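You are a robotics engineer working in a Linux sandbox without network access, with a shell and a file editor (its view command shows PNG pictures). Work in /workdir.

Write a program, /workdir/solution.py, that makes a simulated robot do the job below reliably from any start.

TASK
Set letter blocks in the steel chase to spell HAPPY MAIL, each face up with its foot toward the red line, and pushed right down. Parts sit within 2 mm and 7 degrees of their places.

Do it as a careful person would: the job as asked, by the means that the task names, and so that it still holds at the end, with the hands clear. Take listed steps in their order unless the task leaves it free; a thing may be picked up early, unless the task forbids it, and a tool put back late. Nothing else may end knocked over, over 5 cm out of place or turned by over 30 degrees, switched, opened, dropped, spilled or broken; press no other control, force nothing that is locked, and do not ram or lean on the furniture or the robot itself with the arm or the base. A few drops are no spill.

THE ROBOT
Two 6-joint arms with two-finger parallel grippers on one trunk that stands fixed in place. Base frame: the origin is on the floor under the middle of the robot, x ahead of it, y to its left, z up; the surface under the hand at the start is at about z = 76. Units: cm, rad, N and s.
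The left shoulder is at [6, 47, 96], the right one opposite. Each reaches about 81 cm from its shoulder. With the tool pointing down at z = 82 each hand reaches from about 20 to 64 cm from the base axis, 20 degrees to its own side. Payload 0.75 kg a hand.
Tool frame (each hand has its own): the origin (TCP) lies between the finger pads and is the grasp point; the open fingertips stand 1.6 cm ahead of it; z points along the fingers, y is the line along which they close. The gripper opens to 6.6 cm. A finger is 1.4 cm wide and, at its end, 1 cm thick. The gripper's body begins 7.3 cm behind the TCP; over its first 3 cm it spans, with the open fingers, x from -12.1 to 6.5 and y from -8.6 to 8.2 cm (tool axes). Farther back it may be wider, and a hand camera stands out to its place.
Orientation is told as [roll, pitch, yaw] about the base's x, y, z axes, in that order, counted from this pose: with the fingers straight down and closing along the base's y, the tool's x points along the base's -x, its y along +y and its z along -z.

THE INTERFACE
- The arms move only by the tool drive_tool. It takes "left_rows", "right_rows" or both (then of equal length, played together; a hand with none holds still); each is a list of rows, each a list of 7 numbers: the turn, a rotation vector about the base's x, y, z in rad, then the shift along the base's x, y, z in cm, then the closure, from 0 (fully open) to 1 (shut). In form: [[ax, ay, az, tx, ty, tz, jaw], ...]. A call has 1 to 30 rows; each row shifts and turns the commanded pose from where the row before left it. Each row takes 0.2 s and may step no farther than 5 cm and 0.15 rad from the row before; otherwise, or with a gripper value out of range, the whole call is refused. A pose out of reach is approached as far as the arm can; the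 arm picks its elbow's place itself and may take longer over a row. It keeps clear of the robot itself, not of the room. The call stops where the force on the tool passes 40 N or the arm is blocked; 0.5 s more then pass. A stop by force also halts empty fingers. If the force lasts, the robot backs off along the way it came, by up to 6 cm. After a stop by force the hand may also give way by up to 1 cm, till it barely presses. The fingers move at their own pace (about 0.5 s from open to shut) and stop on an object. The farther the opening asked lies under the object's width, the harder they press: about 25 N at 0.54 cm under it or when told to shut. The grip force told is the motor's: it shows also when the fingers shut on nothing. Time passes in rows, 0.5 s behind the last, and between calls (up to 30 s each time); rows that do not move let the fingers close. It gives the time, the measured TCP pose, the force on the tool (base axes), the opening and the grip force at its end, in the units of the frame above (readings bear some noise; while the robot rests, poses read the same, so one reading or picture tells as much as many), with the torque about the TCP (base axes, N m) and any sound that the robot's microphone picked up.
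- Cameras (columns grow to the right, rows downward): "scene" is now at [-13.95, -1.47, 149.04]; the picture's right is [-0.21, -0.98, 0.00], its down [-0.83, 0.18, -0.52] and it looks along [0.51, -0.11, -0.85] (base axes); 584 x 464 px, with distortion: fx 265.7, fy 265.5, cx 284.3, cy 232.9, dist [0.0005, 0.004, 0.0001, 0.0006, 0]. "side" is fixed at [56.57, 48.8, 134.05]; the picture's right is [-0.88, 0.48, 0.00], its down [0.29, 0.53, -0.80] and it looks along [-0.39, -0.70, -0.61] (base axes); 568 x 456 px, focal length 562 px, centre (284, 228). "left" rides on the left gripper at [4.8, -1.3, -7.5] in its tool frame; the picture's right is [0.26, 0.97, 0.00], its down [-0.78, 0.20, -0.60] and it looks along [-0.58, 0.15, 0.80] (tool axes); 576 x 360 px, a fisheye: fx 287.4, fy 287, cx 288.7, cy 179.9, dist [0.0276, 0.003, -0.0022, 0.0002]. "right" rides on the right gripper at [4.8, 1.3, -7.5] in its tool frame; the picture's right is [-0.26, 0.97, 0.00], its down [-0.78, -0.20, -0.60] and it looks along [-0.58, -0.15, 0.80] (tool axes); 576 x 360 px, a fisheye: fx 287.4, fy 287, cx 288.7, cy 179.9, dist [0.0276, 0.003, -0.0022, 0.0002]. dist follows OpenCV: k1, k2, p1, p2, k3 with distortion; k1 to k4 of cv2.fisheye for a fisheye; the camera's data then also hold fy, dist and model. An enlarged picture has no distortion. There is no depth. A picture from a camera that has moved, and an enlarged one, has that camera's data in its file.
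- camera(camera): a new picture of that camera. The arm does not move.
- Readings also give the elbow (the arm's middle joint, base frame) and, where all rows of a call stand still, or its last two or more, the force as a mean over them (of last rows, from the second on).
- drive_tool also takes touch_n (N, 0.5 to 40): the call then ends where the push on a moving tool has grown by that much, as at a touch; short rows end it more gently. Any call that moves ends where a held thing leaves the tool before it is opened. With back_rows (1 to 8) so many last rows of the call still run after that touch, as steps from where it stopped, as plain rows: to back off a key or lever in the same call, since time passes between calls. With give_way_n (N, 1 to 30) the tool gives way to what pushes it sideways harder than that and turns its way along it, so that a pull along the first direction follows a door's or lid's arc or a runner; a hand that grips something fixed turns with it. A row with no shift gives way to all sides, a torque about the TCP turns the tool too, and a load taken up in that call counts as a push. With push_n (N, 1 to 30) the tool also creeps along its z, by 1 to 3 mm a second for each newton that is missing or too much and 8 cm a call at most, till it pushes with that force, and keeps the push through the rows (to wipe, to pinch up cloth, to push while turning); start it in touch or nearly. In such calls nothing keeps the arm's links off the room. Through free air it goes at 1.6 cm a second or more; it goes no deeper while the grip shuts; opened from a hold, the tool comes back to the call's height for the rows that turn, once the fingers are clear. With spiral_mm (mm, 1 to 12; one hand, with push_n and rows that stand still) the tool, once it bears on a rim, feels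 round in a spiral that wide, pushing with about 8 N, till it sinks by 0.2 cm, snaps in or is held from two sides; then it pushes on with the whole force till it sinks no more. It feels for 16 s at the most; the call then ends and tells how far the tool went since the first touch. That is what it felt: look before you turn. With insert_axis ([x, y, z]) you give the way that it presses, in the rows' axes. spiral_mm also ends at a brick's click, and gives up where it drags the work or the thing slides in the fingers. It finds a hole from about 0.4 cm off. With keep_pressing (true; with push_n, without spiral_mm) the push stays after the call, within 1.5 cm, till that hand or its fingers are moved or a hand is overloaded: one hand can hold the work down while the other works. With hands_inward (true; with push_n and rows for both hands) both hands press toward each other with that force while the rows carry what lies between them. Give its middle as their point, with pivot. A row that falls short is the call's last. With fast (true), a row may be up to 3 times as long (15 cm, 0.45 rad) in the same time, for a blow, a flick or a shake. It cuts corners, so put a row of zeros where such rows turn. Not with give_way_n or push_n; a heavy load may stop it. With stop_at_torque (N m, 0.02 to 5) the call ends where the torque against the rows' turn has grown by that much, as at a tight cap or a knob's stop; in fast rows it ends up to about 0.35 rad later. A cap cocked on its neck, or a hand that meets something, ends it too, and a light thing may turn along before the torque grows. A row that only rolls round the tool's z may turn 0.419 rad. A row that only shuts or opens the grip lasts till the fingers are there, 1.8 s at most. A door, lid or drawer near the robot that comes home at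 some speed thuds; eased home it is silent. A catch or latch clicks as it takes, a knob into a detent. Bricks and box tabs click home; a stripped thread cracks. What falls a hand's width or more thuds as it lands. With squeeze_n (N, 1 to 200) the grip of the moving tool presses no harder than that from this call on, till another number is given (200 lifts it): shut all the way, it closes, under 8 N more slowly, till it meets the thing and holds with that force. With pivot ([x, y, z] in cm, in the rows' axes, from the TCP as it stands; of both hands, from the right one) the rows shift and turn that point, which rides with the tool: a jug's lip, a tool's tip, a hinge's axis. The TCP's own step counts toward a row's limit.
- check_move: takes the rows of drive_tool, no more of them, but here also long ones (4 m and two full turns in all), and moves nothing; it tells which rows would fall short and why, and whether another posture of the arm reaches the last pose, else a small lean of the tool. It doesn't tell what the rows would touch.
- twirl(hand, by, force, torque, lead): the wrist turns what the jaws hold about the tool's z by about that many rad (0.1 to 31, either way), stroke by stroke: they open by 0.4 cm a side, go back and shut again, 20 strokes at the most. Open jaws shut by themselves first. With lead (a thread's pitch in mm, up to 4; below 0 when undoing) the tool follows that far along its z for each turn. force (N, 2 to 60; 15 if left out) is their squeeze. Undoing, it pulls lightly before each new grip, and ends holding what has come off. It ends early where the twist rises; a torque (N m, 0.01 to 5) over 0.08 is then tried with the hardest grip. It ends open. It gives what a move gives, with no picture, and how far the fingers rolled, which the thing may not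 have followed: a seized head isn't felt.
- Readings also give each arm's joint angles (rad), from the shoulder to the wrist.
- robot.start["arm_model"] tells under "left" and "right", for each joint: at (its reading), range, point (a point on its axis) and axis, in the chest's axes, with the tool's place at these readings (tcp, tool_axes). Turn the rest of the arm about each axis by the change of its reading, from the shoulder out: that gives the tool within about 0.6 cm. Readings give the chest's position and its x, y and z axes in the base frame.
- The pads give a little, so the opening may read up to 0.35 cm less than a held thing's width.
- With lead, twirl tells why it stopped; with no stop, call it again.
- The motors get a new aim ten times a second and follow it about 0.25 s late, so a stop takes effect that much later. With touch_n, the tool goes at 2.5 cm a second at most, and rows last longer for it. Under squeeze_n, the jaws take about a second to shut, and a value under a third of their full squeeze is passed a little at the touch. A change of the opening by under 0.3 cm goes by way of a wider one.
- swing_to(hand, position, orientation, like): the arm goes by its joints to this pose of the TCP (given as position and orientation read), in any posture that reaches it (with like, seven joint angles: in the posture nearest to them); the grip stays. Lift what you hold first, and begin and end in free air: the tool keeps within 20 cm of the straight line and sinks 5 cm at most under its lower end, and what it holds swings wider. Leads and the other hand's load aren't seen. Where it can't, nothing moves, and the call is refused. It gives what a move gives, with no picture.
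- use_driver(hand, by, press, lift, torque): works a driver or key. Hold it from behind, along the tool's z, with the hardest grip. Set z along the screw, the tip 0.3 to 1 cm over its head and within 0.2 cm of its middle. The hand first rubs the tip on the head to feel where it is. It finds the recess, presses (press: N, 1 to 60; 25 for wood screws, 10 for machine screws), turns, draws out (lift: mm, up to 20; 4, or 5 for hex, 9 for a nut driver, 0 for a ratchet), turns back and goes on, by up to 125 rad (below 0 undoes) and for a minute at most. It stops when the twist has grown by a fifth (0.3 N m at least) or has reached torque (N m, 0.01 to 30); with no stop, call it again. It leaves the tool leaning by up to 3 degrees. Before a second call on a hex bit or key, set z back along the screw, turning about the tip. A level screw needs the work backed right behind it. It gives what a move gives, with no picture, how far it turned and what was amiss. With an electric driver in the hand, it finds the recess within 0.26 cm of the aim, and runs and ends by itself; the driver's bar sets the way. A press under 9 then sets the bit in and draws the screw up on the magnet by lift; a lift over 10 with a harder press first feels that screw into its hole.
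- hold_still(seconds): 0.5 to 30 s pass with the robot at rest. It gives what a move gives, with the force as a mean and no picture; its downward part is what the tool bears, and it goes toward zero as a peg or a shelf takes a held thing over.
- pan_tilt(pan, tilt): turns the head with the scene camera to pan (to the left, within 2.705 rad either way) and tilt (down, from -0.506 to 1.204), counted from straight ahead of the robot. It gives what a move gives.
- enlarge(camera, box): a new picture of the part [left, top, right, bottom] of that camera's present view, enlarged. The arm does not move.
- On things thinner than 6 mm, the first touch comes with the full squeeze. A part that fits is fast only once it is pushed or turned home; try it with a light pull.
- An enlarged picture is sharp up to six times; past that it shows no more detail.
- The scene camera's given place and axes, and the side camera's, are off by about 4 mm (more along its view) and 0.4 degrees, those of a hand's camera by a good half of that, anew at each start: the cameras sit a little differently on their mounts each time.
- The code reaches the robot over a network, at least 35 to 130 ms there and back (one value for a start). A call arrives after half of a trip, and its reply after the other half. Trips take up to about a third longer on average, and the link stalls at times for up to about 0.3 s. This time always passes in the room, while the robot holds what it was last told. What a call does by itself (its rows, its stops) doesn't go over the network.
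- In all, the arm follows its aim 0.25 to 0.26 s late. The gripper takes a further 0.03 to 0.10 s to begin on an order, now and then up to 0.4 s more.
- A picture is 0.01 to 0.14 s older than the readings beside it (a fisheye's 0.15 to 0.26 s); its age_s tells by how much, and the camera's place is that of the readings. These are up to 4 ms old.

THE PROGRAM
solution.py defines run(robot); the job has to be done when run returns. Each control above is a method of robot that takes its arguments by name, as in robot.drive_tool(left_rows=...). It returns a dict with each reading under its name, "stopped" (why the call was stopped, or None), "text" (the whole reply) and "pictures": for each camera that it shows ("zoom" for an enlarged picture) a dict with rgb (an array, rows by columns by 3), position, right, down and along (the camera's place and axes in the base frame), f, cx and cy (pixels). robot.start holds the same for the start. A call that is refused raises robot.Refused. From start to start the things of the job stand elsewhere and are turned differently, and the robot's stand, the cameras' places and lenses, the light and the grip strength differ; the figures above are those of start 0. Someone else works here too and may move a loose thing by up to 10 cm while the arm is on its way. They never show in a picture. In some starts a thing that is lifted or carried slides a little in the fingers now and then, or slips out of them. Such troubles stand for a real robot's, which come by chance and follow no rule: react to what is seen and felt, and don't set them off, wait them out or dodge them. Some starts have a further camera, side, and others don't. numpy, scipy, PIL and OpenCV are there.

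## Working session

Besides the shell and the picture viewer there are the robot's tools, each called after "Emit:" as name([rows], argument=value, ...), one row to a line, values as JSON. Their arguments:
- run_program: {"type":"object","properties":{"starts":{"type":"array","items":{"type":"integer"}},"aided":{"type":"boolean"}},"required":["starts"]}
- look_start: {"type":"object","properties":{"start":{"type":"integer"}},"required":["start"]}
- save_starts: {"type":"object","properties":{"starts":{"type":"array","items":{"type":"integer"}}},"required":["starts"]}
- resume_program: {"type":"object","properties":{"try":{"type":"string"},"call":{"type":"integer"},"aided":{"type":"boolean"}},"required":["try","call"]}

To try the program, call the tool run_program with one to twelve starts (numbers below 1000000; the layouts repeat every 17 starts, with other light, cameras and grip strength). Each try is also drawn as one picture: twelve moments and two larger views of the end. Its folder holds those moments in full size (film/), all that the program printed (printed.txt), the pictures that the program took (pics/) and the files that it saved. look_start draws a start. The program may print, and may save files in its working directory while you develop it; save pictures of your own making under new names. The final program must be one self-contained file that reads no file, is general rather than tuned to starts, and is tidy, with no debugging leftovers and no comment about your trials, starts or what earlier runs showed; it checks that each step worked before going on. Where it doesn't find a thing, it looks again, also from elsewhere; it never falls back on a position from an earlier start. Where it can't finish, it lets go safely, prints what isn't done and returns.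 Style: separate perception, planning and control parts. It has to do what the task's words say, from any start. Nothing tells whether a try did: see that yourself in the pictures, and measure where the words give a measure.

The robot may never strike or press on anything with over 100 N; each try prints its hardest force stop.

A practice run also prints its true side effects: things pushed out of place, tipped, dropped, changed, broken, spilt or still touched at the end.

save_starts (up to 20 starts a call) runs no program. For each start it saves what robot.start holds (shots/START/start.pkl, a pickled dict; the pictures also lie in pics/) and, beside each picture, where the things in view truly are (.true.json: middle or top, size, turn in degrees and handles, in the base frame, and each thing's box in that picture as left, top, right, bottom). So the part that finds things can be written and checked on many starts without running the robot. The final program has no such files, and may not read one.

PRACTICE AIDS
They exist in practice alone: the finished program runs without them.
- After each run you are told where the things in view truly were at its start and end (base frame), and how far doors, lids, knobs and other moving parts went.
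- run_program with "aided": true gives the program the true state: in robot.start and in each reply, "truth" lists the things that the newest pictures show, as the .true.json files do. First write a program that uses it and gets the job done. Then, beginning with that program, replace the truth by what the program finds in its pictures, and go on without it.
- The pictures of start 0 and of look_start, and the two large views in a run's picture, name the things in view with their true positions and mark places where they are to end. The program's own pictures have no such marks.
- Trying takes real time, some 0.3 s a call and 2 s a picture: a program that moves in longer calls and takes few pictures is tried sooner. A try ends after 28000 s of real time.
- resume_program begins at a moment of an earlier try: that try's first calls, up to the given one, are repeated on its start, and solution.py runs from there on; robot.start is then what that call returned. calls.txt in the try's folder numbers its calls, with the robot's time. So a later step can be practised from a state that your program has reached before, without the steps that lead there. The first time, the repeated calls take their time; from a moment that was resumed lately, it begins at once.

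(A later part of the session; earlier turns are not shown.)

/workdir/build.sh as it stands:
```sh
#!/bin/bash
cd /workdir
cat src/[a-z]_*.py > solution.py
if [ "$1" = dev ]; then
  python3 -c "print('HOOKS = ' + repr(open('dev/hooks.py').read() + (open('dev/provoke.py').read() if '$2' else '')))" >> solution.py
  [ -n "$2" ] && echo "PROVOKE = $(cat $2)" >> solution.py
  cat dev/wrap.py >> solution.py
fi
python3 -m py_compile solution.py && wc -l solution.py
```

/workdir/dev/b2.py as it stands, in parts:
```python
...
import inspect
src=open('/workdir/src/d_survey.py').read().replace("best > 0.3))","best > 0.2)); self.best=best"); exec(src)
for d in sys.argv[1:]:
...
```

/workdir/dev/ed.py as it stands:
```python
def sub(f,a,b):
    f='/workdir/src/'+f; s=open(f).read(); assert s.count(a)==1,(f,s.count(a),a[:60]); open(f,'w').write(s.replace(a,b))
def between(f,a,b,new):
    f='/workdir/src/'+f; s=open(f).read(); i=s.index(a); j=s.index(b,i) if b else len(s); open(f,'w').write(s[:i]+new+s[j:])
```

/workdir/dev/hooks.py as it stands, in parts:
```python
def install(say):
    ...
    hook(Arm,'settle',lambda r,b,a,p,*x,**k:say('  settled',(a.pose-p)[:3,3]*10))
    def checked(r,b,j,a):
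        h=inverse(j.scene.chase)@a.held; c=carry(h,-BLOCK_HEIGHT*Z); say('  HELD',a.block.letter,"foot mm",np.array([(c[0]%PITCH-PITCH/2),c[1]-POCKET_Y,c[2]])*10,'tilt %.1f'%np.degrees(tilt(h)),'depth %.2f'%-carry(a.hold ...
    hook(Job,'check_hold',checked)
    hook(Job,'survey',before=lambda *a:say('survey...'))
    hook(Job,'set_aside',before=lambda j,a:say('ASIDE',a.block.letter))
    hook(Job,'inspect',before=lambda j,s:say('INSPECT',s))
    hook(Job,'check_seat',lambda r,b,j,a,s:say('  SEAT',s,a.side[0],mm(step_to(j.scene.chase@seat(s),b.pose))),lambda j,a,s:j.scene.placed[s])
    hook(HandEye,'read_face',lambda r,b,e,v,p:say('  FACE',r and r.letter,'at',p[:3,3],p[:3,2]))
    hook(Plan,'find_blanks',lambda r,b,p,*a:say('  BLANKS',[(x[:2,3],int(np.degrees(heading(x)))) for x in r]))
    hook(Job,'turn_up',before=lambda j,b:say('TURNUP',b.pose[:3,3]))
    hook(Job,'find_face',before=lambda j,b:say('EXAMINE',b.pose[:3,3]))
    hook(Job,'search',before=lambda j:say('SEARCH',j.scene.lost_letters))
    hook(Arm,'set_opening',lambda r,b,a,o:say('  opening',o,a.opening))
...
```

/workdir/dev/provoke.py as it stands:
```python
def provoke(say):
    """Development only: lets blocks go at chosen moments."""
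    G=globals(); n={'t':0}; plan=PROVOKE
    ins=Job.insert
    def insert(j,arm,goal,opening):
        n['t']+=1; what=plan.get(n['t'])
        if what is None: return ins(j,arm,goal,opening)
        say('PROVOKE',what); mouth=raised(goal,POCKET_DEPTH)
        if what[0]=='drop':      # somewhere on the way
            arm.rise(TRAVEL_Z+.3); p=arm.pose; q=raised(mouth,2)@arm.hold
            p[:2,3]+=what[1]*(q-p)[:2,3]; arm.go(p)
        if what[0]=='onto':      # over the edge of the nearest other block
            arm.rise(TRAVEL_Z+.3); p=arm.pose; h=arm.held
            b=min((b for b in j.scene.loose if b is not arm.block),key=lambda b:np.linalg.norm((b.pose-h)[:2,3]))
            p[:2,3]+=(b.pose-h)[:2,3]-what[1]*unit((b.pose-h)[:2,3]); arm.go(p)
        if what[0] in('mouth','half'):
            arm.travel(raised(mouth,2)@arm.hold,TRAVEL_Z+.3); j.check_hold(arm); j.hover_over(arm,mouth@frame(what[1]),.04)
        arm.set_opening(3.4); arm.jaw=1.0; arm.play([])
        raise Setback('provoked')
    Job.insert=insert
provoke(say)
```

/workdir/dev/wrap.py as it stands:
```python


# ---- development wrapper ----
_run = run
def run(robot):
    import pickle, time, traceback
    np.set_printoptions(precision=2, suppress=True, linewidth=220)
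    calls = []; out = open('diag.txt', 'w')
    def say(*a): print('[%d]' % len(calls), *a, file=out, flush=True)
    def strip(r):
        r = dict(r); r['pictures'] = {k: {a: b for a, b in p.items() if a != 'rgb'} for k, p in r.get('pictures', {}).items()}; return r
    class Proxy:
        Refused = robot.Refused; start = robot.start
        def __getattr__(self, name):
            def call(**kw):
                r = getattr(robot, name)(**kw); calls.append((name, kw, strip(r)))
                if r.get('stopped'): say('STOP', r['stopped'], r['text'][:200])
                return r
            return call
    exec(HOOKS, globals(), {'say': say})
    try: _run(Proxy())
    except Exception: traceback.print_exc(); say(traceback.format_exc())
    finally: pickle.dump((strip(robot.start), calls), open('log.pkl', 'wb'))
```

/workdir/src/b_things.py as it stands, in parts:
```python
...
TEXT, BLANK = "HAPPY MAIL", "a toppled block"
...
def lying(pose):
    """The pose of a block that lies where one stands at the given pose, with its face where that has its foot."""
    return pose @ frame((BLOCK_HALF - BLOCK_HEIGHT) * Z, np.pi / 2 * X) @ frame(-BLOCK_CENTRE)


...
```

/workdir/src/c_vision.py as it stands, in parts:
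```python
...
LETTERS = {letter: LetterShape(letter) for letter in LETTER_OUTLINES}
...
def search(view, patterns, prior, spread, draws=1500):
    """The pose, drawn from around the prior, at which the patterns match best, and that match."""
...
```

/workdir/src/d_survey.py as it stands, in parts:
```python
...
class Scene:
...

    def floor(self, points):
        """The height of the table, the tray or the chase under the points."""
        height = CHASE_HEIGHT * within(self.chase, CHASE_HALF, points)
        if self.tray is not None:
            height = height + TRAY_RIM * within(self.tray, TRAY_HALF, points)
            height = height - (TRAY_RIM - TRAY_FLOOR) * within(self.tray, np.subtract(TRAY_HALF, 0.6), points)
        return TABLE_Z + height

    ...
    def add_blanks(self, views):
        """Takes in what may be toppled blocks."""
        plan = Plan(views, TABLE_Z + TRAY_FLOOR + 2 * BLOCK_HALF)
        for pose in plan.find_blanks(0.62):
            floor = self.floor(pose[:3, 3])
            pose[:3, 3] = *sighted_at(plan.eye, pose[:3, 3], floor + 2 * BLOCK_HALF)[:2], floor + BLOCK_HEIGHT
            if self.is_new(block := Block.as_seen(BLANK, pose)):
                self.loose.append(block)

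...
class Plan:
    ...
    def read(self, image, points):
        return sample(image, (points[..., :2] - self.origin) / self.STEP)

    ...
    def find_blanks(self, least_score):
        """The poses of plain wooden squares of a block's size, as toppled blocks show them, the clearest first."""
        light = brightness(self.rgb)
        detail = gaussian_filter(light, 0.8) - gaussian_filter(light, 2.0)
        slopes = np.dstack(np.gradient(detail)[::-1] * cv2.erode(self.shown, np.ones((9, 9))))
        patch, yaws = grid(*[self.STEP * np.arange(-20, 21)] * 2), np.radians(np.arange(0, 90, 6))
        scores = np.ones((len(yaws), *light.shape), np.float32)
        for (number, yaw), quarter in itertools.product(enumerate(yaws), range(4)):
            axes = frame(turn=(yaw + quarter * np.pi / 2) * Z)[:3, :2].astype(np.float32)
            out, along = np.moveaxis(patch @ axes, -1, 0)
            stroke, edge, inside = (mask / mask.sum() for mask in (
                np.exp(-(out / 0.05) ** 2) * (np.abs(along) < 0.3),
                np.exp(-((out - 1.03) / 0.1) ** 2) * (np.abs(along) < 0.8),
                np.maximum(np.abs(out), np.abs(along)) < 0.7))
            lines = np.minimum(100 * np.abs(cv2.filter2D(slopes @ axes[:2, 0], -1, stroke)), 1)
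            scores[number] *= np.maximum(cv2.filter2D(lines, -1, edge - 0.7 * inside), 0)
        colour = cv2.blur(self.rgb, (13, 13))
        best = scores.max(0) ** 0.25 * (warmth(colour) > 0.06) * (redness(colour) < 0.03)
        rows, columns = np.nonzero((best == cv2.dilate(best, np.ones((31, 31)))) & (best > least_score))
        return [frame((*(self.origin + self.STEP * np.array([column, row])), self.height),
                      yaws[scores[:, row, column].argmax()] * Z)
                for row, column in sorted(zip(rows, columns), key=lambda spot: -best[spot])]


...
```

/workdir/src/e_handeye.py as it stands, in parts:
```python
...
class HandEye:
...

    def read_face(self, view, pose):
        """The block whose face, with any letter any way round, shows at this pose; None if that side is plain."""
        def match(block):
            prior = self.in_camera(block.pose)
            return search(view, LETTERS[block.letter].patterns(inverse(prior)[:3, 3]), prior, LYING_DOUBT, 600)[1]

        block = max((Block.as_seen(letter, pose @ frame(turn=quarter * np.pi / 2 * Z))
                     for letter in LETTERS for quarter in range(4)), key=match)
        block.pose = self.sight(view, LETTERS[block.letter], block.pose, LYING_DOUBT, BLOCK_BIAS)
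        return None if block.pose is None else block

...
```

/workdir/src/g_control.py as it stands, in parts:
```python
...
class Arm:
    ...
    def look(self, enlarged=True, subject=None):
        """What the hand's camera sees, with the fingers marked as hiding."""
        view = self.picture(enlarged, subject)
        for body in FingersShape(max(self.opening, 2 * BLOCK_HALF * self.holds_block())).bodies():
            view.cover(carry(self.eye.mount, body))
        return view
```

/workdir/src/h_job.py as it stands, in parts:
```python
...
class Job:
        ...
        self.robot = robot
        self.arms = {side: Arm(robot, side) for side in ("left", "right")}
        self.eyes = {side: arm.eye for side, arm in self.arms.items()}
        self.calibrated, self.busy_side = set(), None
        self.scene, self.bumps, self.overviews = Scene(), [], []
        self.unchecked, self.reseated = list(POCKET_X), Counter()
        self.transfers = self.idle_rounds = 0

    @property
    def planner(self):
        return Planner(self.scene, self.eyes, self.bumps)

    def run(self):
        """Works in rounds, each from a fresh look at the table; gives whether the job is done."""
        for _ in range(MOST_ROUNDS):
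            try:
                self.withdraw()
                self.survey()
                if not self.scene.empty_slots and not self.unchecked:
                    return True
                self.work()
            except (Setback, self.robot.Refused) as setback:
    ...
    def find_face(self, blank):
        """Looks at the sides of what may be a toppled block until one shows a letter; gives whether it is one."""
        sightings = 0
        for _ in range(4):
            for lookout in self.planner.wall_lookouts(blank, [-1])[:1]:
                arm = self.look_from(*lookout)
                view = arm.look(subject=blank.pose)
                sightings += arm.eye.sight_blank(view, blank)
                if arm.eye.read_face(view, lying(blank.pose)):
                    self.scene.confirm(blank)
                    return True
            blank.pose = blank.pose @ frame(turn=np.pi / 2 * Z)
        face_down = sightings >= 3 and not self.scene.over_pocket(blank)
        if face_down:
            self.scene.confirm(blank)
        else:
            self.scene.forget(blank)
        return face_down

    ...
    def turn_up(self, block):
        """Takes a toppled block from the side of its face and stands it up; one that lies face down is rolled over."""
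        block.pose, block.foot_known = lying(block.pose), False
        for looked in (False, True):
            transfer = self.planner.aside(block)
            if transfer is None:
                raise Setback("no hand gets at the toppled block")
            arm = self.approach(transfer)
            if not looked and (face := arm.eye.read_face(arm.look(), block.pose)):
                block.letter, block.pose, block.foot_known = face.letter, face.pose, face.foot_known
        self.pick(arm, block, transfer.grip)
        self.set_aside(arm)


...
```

```bash
cd /workdir; python3 - <<'E'
exec(open('dev/ed.py').read())
f='d_survey.py'
sub(f,'np.maximum(np.abs(out), np.abs(along)) < 0.7))','(np.abs(out) < 0.7) & (np.abs(np.abs(along) - 0.575) < 0.175)))')
sub(f,'find_blanks(0.62)','find_blanks(0.57)')
sub(f,'''    def floor(self, points):''','''    @property
    def stray_letters(self):
        """The letters that a toppled block may bear."""
        return [letter for letter in LETTERS if letter in self.lost_letters or letter not in TEXT]

    def floor(self, points):''')
f='e_handeye.py'
sub(f,'def read_face(self, view, pose):','def read_face(self, view, pose, letters):')
sub(f,'''"""The block whose face, with any letter any way round, shows at this pose; None if that side is plain."""''','''"""The block whose face, with one of the letters any way round, shows at this pose; None if none does."""''')
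sub(f,'for letter in LETTERS for quarter','for letter in letters for quarter')
h='h_job.py'
sub(h,'read_face(view, lying(blank.pose))','read_face(view, lying(blank.pose), self.scene.stray_letters)')
sub(h,'read_face(arm.look(), block.pose))','read_face(arm.look(), block.pose, self.scene.stray_letters))')
s=open('dev/hooks.py').read().replace("lambda r,b,e,v,p:say('  FACE'","lambda r,b,e,v,p,l:say('  FACE'"); open('dev/hooks.py','w').write(s)
E
./build.sh dev; awk 'length>120{print FILENAME":"FNR": "$0}' src/*.py; cp -r src keep/src022
```

```text
1843 solution.py
```

Emit:
run_program(starts=[200,201,202,203,204,205,206,207])

```text
start 200: the program ran to its end; ended at 562 s after 392 calls; force stops 0; side effects: none; picture: runs/022_start200/film.png
truly, at the start (base frame, cm): letter h block middle [43.6, -7.4, 77.6], turned -94.0 degrees; letter a block middle [38.4, -18.3, 77.6], turned 175.0 degrees; letter p block middle [38.3, -0.5, 77.6], turned -6.0 degrees; letter p block middle [43.8, -18.2, 77.6], turned 100.0 degrees; letter y block middle [38.2, -7.4, 77.6], turned -100.0 degrees; letter m block middle [30.6, -30.1, 77.2], turned -88.0 degrees; letter a block middle [43.3, 8.7, 77.6], turned -81.0 degrees; letter i block middle [43.4, 3.5, 77.6], turned -89.0 degrees; letter l block middle [36.1, 9.4, 77.6], turned 149.0 degrees; letter t block middle [43.9, -23.5, 77.6], turned -79.0 degrees; letter e block middle [38.3, -12.7, 77.6], turned -77.0 degrees; letter r block middle [43.7, -12.9, 77.6], turned -99.0 degrees; type tray middle [40.9, -7.4, 76.5], turned -89.0 degrees; steel chase middle [29.2, -9.0, 76.7], turned -90.0 degrees; card scrap middle [54.5, -23.5, 76.0], turned -76.0 degrees; letter s block middle [43.5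, -2.0, 77.6], turned -99.0 degrees
truly, at the end (base frame, cm): letter h block middle [29.8, 2.1, 77.7], turned -90.0 degrees; letter a block middle [29.8, -15.1, 77.7], turned -90.0 degrees; letter p block middle [29.8, -2.9, 77.7], turned -90.0 degrees; letter p block middle [29.8, -5.3, 77.7], turned -90.0 degrees; letter y block middle [29.8, -7.7, 77.7], turned -90.0 degrees; letter m block middle [29.8, -12.6, 77.7], turned -90.0 degrees; letter a block middle [29.8, -0.4, 77.7], turned -90.0 degrees; letter i block middle [29.8, -17.5, 77.7], turned -90.0 degrees; letter l block middle [29.8, -20.0, 77.7], turned -90.0 degrees; letter t block middle [43.9, -23.5, 77.6], turned -79.0 degrees; black card strip middle [57.3, -37.5, 76.0]; patterned paper strip middle [59.9, -45.2, 76.1]; card scrap middle [54.5, -23.5, 76.0], turned -76.0 degrees; letter e block middle [38.3, -12.7, 77.6], turned -77.0 degrees; letter r block middle [43.7, -12.9, 77.6], turned -99.0 degrees; steel chase middle [29.2, -9.0, 76.7], turned -90.0 degrees
HAPPY MAIL is set.

start 201: the program ran to its end; ended at 568 s after 387 calls; force stops 0; side effects: none; picture: runs/022_start201/film.png
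truly, at the start (base frame, cm): letter h block middle [43.8, -7.5, 77.6], turned -150.0 degrees; letter a block middle [38.9, -19.9, 77.6], turned 174.0 degrees; letter p block middle [38.9, -3.4, 77.6], turned -3.0 degrees; letter p block middle [42.9, -18.2, 77.6], turned -169.0 degrees; letter y block middle [38.9, -9.0, 77.6], turned -101.0 degrees; letter m block middle [27.8, -27.8, 77.2], turned -143.0 degrees; letter a block middle [44.3, 7.0, 77.6], turned -82.0 degrees; letter i block middle [44.3, 1.8, 77.6], turned -90.0 degrees; letter l block middle [38.6, 9.4, 77.6], turned 102.0 degrees; letter e block middle [38.9, -14.2, 77.6], turned -78.0 degrees; letter r block middle [44.3, -14.6, 77.6], turned -100.0 degrees; type tray middle [41.6, -9.0, 76.5], turned -90.0 degrees; letter t block middle [44.3, -25.1, 77.6], turned -81.0 degrees; letter o block middle [38.9, 1.8, 77.6], turned -95.0 degrees; steel chase middle [29.2, -9.0, 76.7], turned -90.0 degrees; letter s block middle [44.3, -3.7, 77.6], turned -101.0 degrees
truly, at the end (base frame, cm): letter h block middle [29.8, 2.1, 77.7], turned -90.0 degrees; letter a block middle [29.8, -15.1, 77.7], turned -90.0 degrees; letter p block middle [29.8, -2.9, 77.7], turned -90.0 degrees; letter p block middle [29.8, -5.3, 77.7], turned -90.0 degrees; letter y block middle [29.8, -7.7, 77.7], turned -90.0 degrees; letter m block middle [29.8, -12.7, 77.7], turned -90.0 degrees; letter a block middle [29.8, -0.4, 77.7], turned -90.0 degrees; letter i block middle [29.8, -17.5, 77.7], turned -90.0 degrees; letter l block middle [29.8, -20.0, 77.7], turned -90.0 degrees; letter t block middle [44.3, -25.1, 77.6], turned -81.0 degrees; black card strip middle [57.3, -37.5, 76.0]; patterned paper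 strip middle [59.8, -45.2, 76.1]; letter e block middle [38.9, -14.2, 77.6], turned -78.0 degrees; card scrap middle [54.5, -23.5, 76.0], turned -76.0 degrees; letter r block middle [44.3, -14.6, 77.6], turned -100.0 degrees; steel chase middle [29.2, -9.0, 76.7], turned -90.0 degrees
Looking again: L is not where it was
HAPPY MAIL is set.

start 202: the program ran to its end; ended at 581 s after 376 calls; force stops 0; side effects: none; picture: runs/022_start202/film.png
truly, at the start (base frame, cm): letter h block middle [42.9, -10.8, 77.6], turned 78.0 degrees; letter a block middle [38.9, -19.9, 77.6], turned 174.0 degrees; letter p block middle [36.6, -2.2, 77.6], turned -85.0 degrees; letter p block middle [44.3, -19.9, 77.6], turned 99.0 degrees; letter y block middle [38.9, -9.0, 77.6], turned -101.0 degrees; letter m block middle [30.3, -28.8, 77.2], turned -102.0 degrees; letter a block middle [46.6, 7.7, 77.6], turned -111.0 degrees; letter i block middle [45.2, 2.2, 77.6], turned 19.0 degrees; letter l block middle [37.3, 8.8, 77.6], turned 33.0 degrees; letter o block middle [38.9, 1.8, 77.6], turned -95.0 degrees; letter s block middle [44.3, -3.7, 77.6], turned -101.0 degrees; gift tag middle [55.0, 8.0, 76.0], turned 12.0 degrees; letter e block middle [38.9, -14.2, 77.6], turned -78.0 degrees; letter t block middle [44.3, -25.1, 77.6], turned -81.0 degrees; gift tag middle [54.0, 0.0, 76.0], turned -5.0 degrees; letter r block middle [44.3, -14.6, 77.6], turned -100.0 degrees
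truly, at the end (base frame, cm): letter h block middle [29.8, 2.0, 77.7], turned -90.0 degrees; letter a block middle [29.8, -15.1, 77.7], turned -90.0 degrees; letter p block middle [29.8, -5.3, 77.7], turned -90.0 degrees; letter p block middle [29.8, -2.9, 77.7], turned -90.0 degrees; letter y block middle [29.8, -7.7, 77.7], turned -90.0 degrees; letter m block middle [29.8, -12.6, 77.7], turned -90.0 degrees; letter a block middle [29.8, -0.5, 77.7], turned -90.0 degrees; letter i block middle [29.8, -17.6, 77.7], turned -90.0 degrees; letter l block middle [29.8, -20.0, 77.7], turned -90.0 degrees; letter t block middle [44.3, -25.1, 77.6], turned -81.0 degrees; black card strip middle [57.3, -37.5, 76.0]; patterned paper strip middle [59.8, -45.2, 76.1]; letter e block middle [38.9, -14.2, 77.6], turned -78.0 degrees; card scrap middle [54.5, -23.5, 76.0], turned -76.0 degrees; letter r block middle [44.3, -14.6, 77.6], turned -100.0 degrees; steel chase middle [29.2, -9.0, 76.7], turned -90.0 degrees
Looking again: the fingers did not get down beside A
HAPPY MAIL is set.

start 203: the program ran to its end; ended at 488 s after 340 calls; force stops 0; side effects: none; picture: runs/022_start203/film.png
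truly, at the start (base frame, cm): letter h block middle [46.6, -8.1, 77.6], turned -88.0 degrees; letter a block middle [36.7, -17.7, 77.6], turned -92.0 degrees; letter p block middle [38.9, -3.4, 77.6], turned -3.0 degrees; letter p block middle [42.0, -21.3, 77.6], turned 133.0 degrees; letter y block middle [37.1, -8.6, 77.6], turned -159.0 degrees; letter m block middle [26.1, -33.9, 77.2], turned 77.0 degrees; letter a block middle [46.5, 8.1, 77.6], turned -58.0 degrees; letter i block middle [44.3, 1.8, 77.6], turned -90.0 degrees; letter l block middle [36.9, 6.2, 77.6], turned -111.0 degrees; letter o block middle [38.9, 1.8, 77.6], turned -95.0 degrees; letter s block middle [44.3, -3.7, 77.6], turned -101.0 degrees; letter e block middle [38.9, -14.2, 77.6], turned -78.0 degrees; steel chase middle [29.2, -9.0, 76.7], turned -90.0 degrees; letter r block middle [44.3, -14.6, 77.6], turned -100.0 degrees; type tray middle [41.6, -9.0, 76.5], turned -90.0 degrees; letter t block middle [44.3, -25.1, 77.6], turned -81.0 degrees
truly, at the end (base frame, cm): letter h block middle [29.8, 2.0, 77.7], turned -90.0 degrees; letter a block middle [29.8, -15.1, 77.7], turned -90.0 degrees; letter p block middle [29.8, -5.3, 77.7], turned -90.0 degrees; letter p block middle [29.8, -2.9, 77.7], turned -90.0 degrees; letter y block middle [29.8, -7.7, 77.7], turned -90.0 degrees; letter m block middle [29.8, -12.7, 77.7], turned -90.0 degrees; letter a block middle [29.8, -0.5, 77.7], turned -90.0 degrees; letter i block middle [29.8, -17.6, 77.7], turned -91.0 degrees; letter l block middle [29.8, -20.0, 77.7], turned -90.0 degrees; letter t block middle [44.3, -25.1, 77.6], turned -81.0 degrees; black card strip middle [57.3, -37.5, 76.0]; patterned paper strip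 middle [59.8, -45.2, 76.1]; letter e block middle [38.9, -14.2, 77.6], turned -78.0 degrees; card scrap middle [54.5, -23.5, 76.0], turned -76.0 degrees; letter r block middle [44.3, -14.6, 77.6], turned -100.0 degrees; steel chase middle [29.2, -9.0, 76.7], turned -90.0 degrees
HAPPY MAIL is set.

start 204: the program ran to its end; ended at 579 s after 389 calls; force stops 0; side effects: none; picture: runs/022_start204/film.png
truly, at the start (base frame, cm): letter h block middle [44.0, -6.0, 77.6], turned -94.0 degrees; letter a block middle [39.0, -17.0, 77.6], turned 175.0 degrees; letter p block middle [38.5, -0.6, 77.6], turned -1.0 degrees; letter p block middle [43.9, -15.4, 77.6], turned -89.0 degrees; letter y block middle [36.6, -6.6, 77.6], turned -162.0 degrees; letter m block middle [32.5, -35.7, 77.2], turned -93.0 degrees; letter a block middle [44.5, 11.0, 77.6], turned -151.0 degrees; letter i block middle [43.7, 4.8, 77.6], turned -88.0 degrees; letter l block middle [38.1, 9.9, 77.6], turned -81.0 degrees; letter e block middle [38.8, -11.4, 77.6], turned -76.0 degrees; steel chase middle [29.2, -9.0, 76.7], turned -90.0 degrees; letter r block middle [44.2, -11.5, 77.6], turned -99.0 degrees; type tray middle [41.3, -6.1, 76.5], turned -88.0 degrees; letter t block middle [44.5, -22.1, 77.6], turned -79.0 degrees; letter o block middle [38.3, 4.6, 77.6], turned -93.0 degrees; letter s block middle [43.9, -0.7, 77.6], turned -99.0 degrees
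truly, at the end (base frame, cm): letter h block middle [29.8, 2.0, 77.7], turned -90.0 degrees; letter a block middle [29.8, -15.1, 77.7], turned -90.0 degrees; letter p block middle [29.8, -5.3, 77.7], turned -90.0 degrees; letter p block middle [29.8, -2.8, 77.7], turned -90.0 degrees; letter y block middle [29.8, -7.7, 77.7], turned -90.0 degrees; letter m block middle [29.8, -12.6, 77.7], turned -90.0 degrees; letter a block middle [29.8, -0.4, 77.7], turned -90.0 degrees; letter i block middle [29.8, -17.6, 77.7], turned -90.0 degrees; letter l block middle [29.8, -20.0, 77.7], turned -90.0 degrees; letter t block middle [44.5, -22.1, 77.6], turned -79.0 degrees; black card strip middle [57.3, -37.5, 76.0]; patterned paper strip middle [59.8, -45.2, 76.1]; card scrap middle [54.5, -23.5, 76.0], turned -76.0 degrees; letter e block middle [38.8, -11.4, 77.6], turned -76.0 degrees; letter r block middle [44.2, -11.5, 77.6], turned -99.0 degrees; steel chase middle [29.2, -9.0, 76.7], turned -90.0 degrees
truly, parts that move: letter scale tare button slides from 0 (shut) to 2 (open) mm: -0 at the start, -0 to -0 on the way, -0 at the end
HAPPY MAIL is set.

start 205: the program ran to its end; ended at 625 s after 408 calls; force stops 0; side effects: none; picture: runs/022_start205/film.png
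truly, at the start (base frame, cm): letter h block middle [49.3, -4.0, 77.6], turned -95.0 degrees; letter a block middle [43.9, -14.9, 77.6], turned 174.0 degrees; letter p block middle [43.9, 1.6, 77.6], turned -3.0 degrees; letter p block middle [49.3, -14.9, 77.6], turned 99.0 degrees; letter y block middle [43.9, -4.0, 77.6], turned -101.0 degrees; letter m block middle [30.9, -21.4, 77.2], turned -29.0 degrees; letter a block middle [51.5, 14.7, 77.6], turned -72.0 degrees; letter i block middle [49.3, 6.8, 77.6], turned -90.0 degrees; letter l block middle [43.9, 12.1, 77.6], turned -83.0 degrees; steel chase middle [34.2, -4.0, 76.7], turned -90.0 degrees; letter e block middle [43.9, -9.2, 77.6], turned -78.0 degrees; letter o block middle [43.9, 6.8, 77.6], turned -95.0 degrees; type tray middle [46.6, -4.0, 76.5], turned -90.0 degrees; letter r block middle [49.3, -9.6, 77.6], turned -100.0 degrees; letter s block middle [49.3, 1.3, 77.6], turned -101.0 degrees; letter t block middle [49.3, -20.1, 77.6], turned -81.0 degrees
truly, at the end (base frame, cm): letter h block middle [34.8, 7.0, 77.7], turned -90.0 degrees; letter a block middle [34.8, -10.1, 77.7], turned -90.0 degrees; letter p block middle [34.8, 2.1, 77.7], turned -90.0 degrees; letter p block middle [34.8, -0.4, 77.7], turned -90.0 degrees; letter y block middle [34.8, -2.8, 77.7], turned -90.0 degrees; letter m block middle [34.8, -7.7, 77.7], turned -90.0 degrees; letter a block middle [34.8, 4.5, 77.7], turned -90.0 degrees; letter i block middle [34.8, -12.6, 77.7], turned -90.0 degrees; letter l block middle [34.8, -15.0, 77.7], turned -90.0 degrees; letter t block middle [49.3, -20.1, 77.6], turned -81.0 degrees; black card strip middle [62.3, -32.5, 76.0]; patterned paper strip middle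 [64.8, -40.2, 76.1]
HAPPY MAIL is set.

start 206: the program ran to its end; ended at 630 s after 403 calls; force stops 0; side effects: none; picture: runs/022_start206/film.png
truly, at the start (base frame, cm): letter h block middle [49.3, -4.0, 77.6], turned -95.0 degrees; letter a block middle [43.9, -14.9, 77.6], turned 174.0 degrees; letter p block middle [43.3, 0.2, 77.6], turned 12.0 degrees; letter p block middle [49.3, -14.9, 77.6], turned 99.0 degrees; letter y block middle [43.9, -4.0, 77.6], turned -101.0 degrees; letter m block middle [32.0, -23.7, 77.2], turned -22.0 degrees; letter a block middle [48.1, 13.7, 77.6], turned 38.0 degrees; letter i block middle [51.2, 7.0, 77.6], turned -113.0 degrees; letter l block middle [41.8, 14.7, 77.6], turned -9.0 degrees; letter o block middle [43.9, 6.8, 77.6], turned -95.0 degrees; letter s block middle [49.3, 1.3, 77.6], turned -101.0 degrees; steel chase middle [34.2, -4.0, 76.7], turned -90.0 degrees; letter e block middle [43.9, -9.2, 77.6], turned -78.0 degrees; type tray middle [46.6, -4.0, 76.5], turned -90.0 degrees; letter r block middle [49.3, -9.6, 77.6], turned -100.0 degrees; gift tag middle [60.0, 13.0, 76.0], turned 12.0 degrees
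truly, at the end (base frame, cm): letter h block middle [34.8, 7.0, 77.7], turned -90.0 degrees; letter a block middle [34.8, -10.1, 77.7], turned -90.0 degrees; letter p block middle [34.8, -0.3, 77.7], turned -90.0 degrees; letter p block middle [34.8, 2.2, 77.7], turned -90.0 degrees; letter y block middle [34.8, -2.7, 77.7], turned -90.0 degrees; letter m block middle [34.8, -7.7, 77.7], turned -90.0 degrees; letter a block middle [34.8, 4.6, 77.7], turned -90.0 degrees; letter i block middle [34.8, -12.6, 77.7], turned -90.0 degrees; letter l block middle [34.8, -15.0, 77.7], turned -90.0 degrees; letter t block middle [49.3, -20.1, 77.6], turned -81.0 degrees; black card strip middle [62.3, -32.5, 76.0]; patterned paper strip middle [64.9, -40.2, 76.1]
HAPPY MAIL is set.

start 207: the program ran to its end; ended at 650 s after 446 calls; force stops 0; side effects: none; picture: runs/022_start207/film.png
truly, at the start (base frame, cm): letter h block middle [49.3, -4.0, 77.6], turned -95.0 degrees; letter a block middle [42.9, -17.9, 77.6], turned 132.0 degrees; letter p block middle [43.9, 1.6, 77.6], turned -3.0 degrees; letter p block middle [48.4, -15.0, 77.6], turned -37.0 degrees; letter y block middle [43.9, -4.0, 77.6], turned -101.0 degrees; letter m block middle [31.5, -23.1, 77.2], turned -128.0 degrees; letter a block middle [49.3, 12.0, 77.6], turned -82.0 degrees; letter i block middle [48.3, 7.9, 77.6], turned -136.0 degrees; letter l block middle [43.9, 12.1, 77.6], turned -83.0 degrees; steel chase middle [34.2, -4.0, 76.7], turned -90.0 degrees; letter e block middle [43.9, -9.2, 77.6], turned -78.0 degrees; letter r block middle [49.3, -9.6, 77.6], turned -100.0 degrees; type tray middle [46.6, -4.0, 76.5], turned -90.0 degrees; letter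 t block middle [49.3, -20.1, 77.6], turned -81.0 degrees; letter s block middle [49.3, 1.3, 77.6], turned -101.0 degrees; letter o block middle [43.9, 6.8, 77.6], turned -95.0 degrees
truly, at the end (base frame, cm): letter h block middle [34.8, 7.0, 77.7], turned -90.0 degrees; letter a block middle [34.8, -10.1, 77.7], turned -90.0 degrees; letter p block middle [34.8, 2.1, 77.7], turned -90.0 degrees; letter p block middle [34.8, -0.3, 77.7], turned -90.0 degrees; letter y block middle [34.8, -2.7, 77.7], turned -90.0 degrees; letter m block middle [34.8, -7.6, 77.7], turned -90.0 degrees; letter a block middle [34.8, 4.5, 77.7], turned -90.0 degrees; letter i block middle [34.8, -12.6, 77.7], turned -90.0 degrees; letter l block middle [34.8, -15.0, 77.7], turned -90.0 degrees; letter t block middle [49.3, -20.1, 77.6], turned -81.0 degrees; black card strip middle [62.3, -32.5, 76.0]; patterned paper strip middle [64.9, -40.2, 76.1]
HAPPY MAIL is set.
```

```bash
cd /workdir; f=runs/022_start202/diag.txt; n=$(grep -n "did not get down" $f | head -1 | cut -d: -f1); sed -n "$((n-12)),$((n+18))p" $f | cut -c1-170; cat > dev/st.py <<'E'
import re,glob,collections,sys
S=collections.defaultdict(list)
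for d in sys.argv[1:]:
    f=d+'/diag.txt'
    for part in re.split(r'TRANSFER ',open(f).read())[1:]:
        h=part.split('\n')[0]; m=re.search(r'\) (\d) ',h)
        if not m or 'PROVOKE' in part or 'is in the' in part: continue
        D=[float(x) for x in re.findall(r'HELD.*depth (\S+)',part)]
        if len(D)>=4: S[h[0]].append((len(D),round(max(D)-min(D),2),f[5:-9]))
for k,v in S.items(): print(k,len(v),sorted(collections.Counter((n-1)//3 for n,*_ in v).items()),sorted(v,key=lambda x:-x[0])[:2])
E
python3 dev/st.py runs/022*
```

```text
[56]     go l [29.8   0.   84.43] off mm [-0.66  0.95 -3.76] deg [0.34 0.29 0.14] 
[57]    fit Chase match 0.97 sup 0.92 d [ 0.22  1.2   0.68 -1.26  0.15  0.13] sd [1.12 1.33 1.55 1.66 0.69 0.37]
[57] CALIB left [-1.2   0.6  -1.08  3.47 -2.18 -0.65  0.02 -0.07 -0.43 -0.79 -0.09  0.03 -0.05  0.05  0.   -0.02  0.06]
[57] TRANSFER A left Grip(quarter=2, lean=np.float64(0.12217304763960307), depth=1.05, opening=3.0) 1 0.5 [47.2   7.   78.73]
[58]     go l [47.37  7.47 83.23] off mm [-1.2  -0.94 -1.21] deg [0.05 0.16 0.19] 
[59]     go l [47.37  7.47 82.51] off mm [ 0.29  0.05 -0.12] deg [-0.01 -0.04 -0.01] 
[60]   opening 3.0 3.0
[61]    fit A match 0.97 sup 0.97 d [-0.91  0.75  0.46 -0.45 -0.35 -1.59] sd [3.26 2.74 1.7  1.32 1.31 2.34]
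[61]   block moved [-0.38  0.36  0.01  0.    0.   -1.51]
[62]     go l [47.43  7.49 80.91] off mm [-0.27 -0.6  -0.73] deg [-0.1   0.11 -0.03] 
[62]   settled [-0.27 -0.6  -0.73]
[63]     go l [47.43  7.49 79.41] off mm [ 3.57 -0.5   7.65] deg [-0.43 -0.72 -0.09] CONTACT
[63] PRINT Looking again: the fingers did not get down beside A
[66] survey...
[71] SURVEY chase [29.8  -9.62 77.43] placed {0: 'H'} loose OTAYLEMPAPRSI
[71] TRANSFER A left Grip(quarter=2, lean=np.float64(0.0), depth=1.05, opening=3.6) 1 0.6 [44.24  6.76 78.73]
[72]     go l [44.35  7.09 83.23] off mm [-0.09  0.11 -0.18] deg [-0.19  0.09  0.01] 
[73]     go l [44.35  7.09 82.52] off mm [ 0.08  0.04 -0.67] deg [ 0.12 -0.01 -0.03] 
[74]   opening 3.6 3.63
[75]    fit A match 0.97 sup 0.98 d [-0.75  0.1   0.1  -0.54 -0.57  0.89] sd [2.22 2.22 1.11 1.3  1.26 2.34]
[75]   block moved [-0.35  0.06  0.    0.    0.    0.86]
[76]     go l [44.36  7.13 80.92] off mm [0.18 0.21 0.11] deg [-0.03  0.09 -0.37] 
[76]   settled [0.18 0.21 0.11]
[77]     go l [44.36  7.13 79.42] off mm [-0.52 -0.21 -1.33] deg [ 0.12  0.04 -0.08] CONTACT
[77]   settled [-0.52 -0.21 -0.33]
[78]   opening 0 1.89
[80]     go l [30.39 -0.73 83.53] off mm [ 0.64 -0.33  0.05] deg [-0.07  0.02  0.02] 
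[81]     go l [30.39 -0.73 82.2 ] off mm [-0.17  0.3  -0.39] deg [0.02 0.06 0.02] 
[82]    fit A match 0.88 sup 0.86 d [-0.24 -0.25 -0.15 -0.01 -0.88  0.14] sd [2.09 0.62 2.   1.43 5.73 1.43]
[82]   hold change [-0.24 -0.25 -0.15 -0.01 -0.88  0.14]
[82]    fit Chase match 0.87 sup 0.74 d [-0.14  0.23  0.85  0.05 -0.34  0.07] sd [1.49 1.66 1.54 1.56 0.65 0.45]
H 8 [(1, 8)] [(4, 0.03, '022_start200'), (4, 0.02, '022_start201')]
A 16 [(1, 12), (2, 4)] [(7, 0.02, '022_start200'), (7, 0.04, '022_start202')]
P 16 [(1, 12), (2, 2), (3, 2)] [(10, 0.02, '022_start205'), (10, 0.02, '022_start206')]
Y 8 [(1, 7), (2, 1)] [(7, 0.02, '022_start204'), (4, 0.07, '022_start200')]
M 8 [(1, 7), (2, 1)] [(7, 0.01, '022_start204'), (4, 0.05, '022_start200')]
I 8 [(1, 5), (2, 3)] [(7, 0.08, '022_start200'), (7, 0.02, '022_start201')]
L 8 [(1, 3), (2, 3), (3, 1), (4, 1)] [(13, 0.02, '022_start207'), (10, 0.07, '022_start200')]
```

```bash
cd /workdir && cat build.sh && wc -l src/* && diff -rq src keep/src022; ls runs | tail -5
```

```text
#!/bin/bash
cd /workdir
cat src/[a-z]_*.py > solution.py
if [ "$1" = dev ]; then
  python3 -c "print('HOOKS = ' + repr(open('dev/hooks.py').read() + (open('dev/provoke.py').read() if '$2' else '')))" >> solution.py
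  [ -n "$2" ] && echo "PROVOKE = $(cat $2)" >> solution.py
  cat dev/wrap.py >> solution.py
fi
python3 -m py_compile solution.py && wc -l solution.py
  145 src/a_geometry.py
  106 src/b_things.py
  362 src/c_vision.py
  279 src/d_survey.py
  162 src/e_handeye.py
  226 src/f_planning.py
  188 src/g_control.py
  351 src/h_job.py
 1819 total
022_start203
022_start204
022_start205
022_start206
022_start207
```

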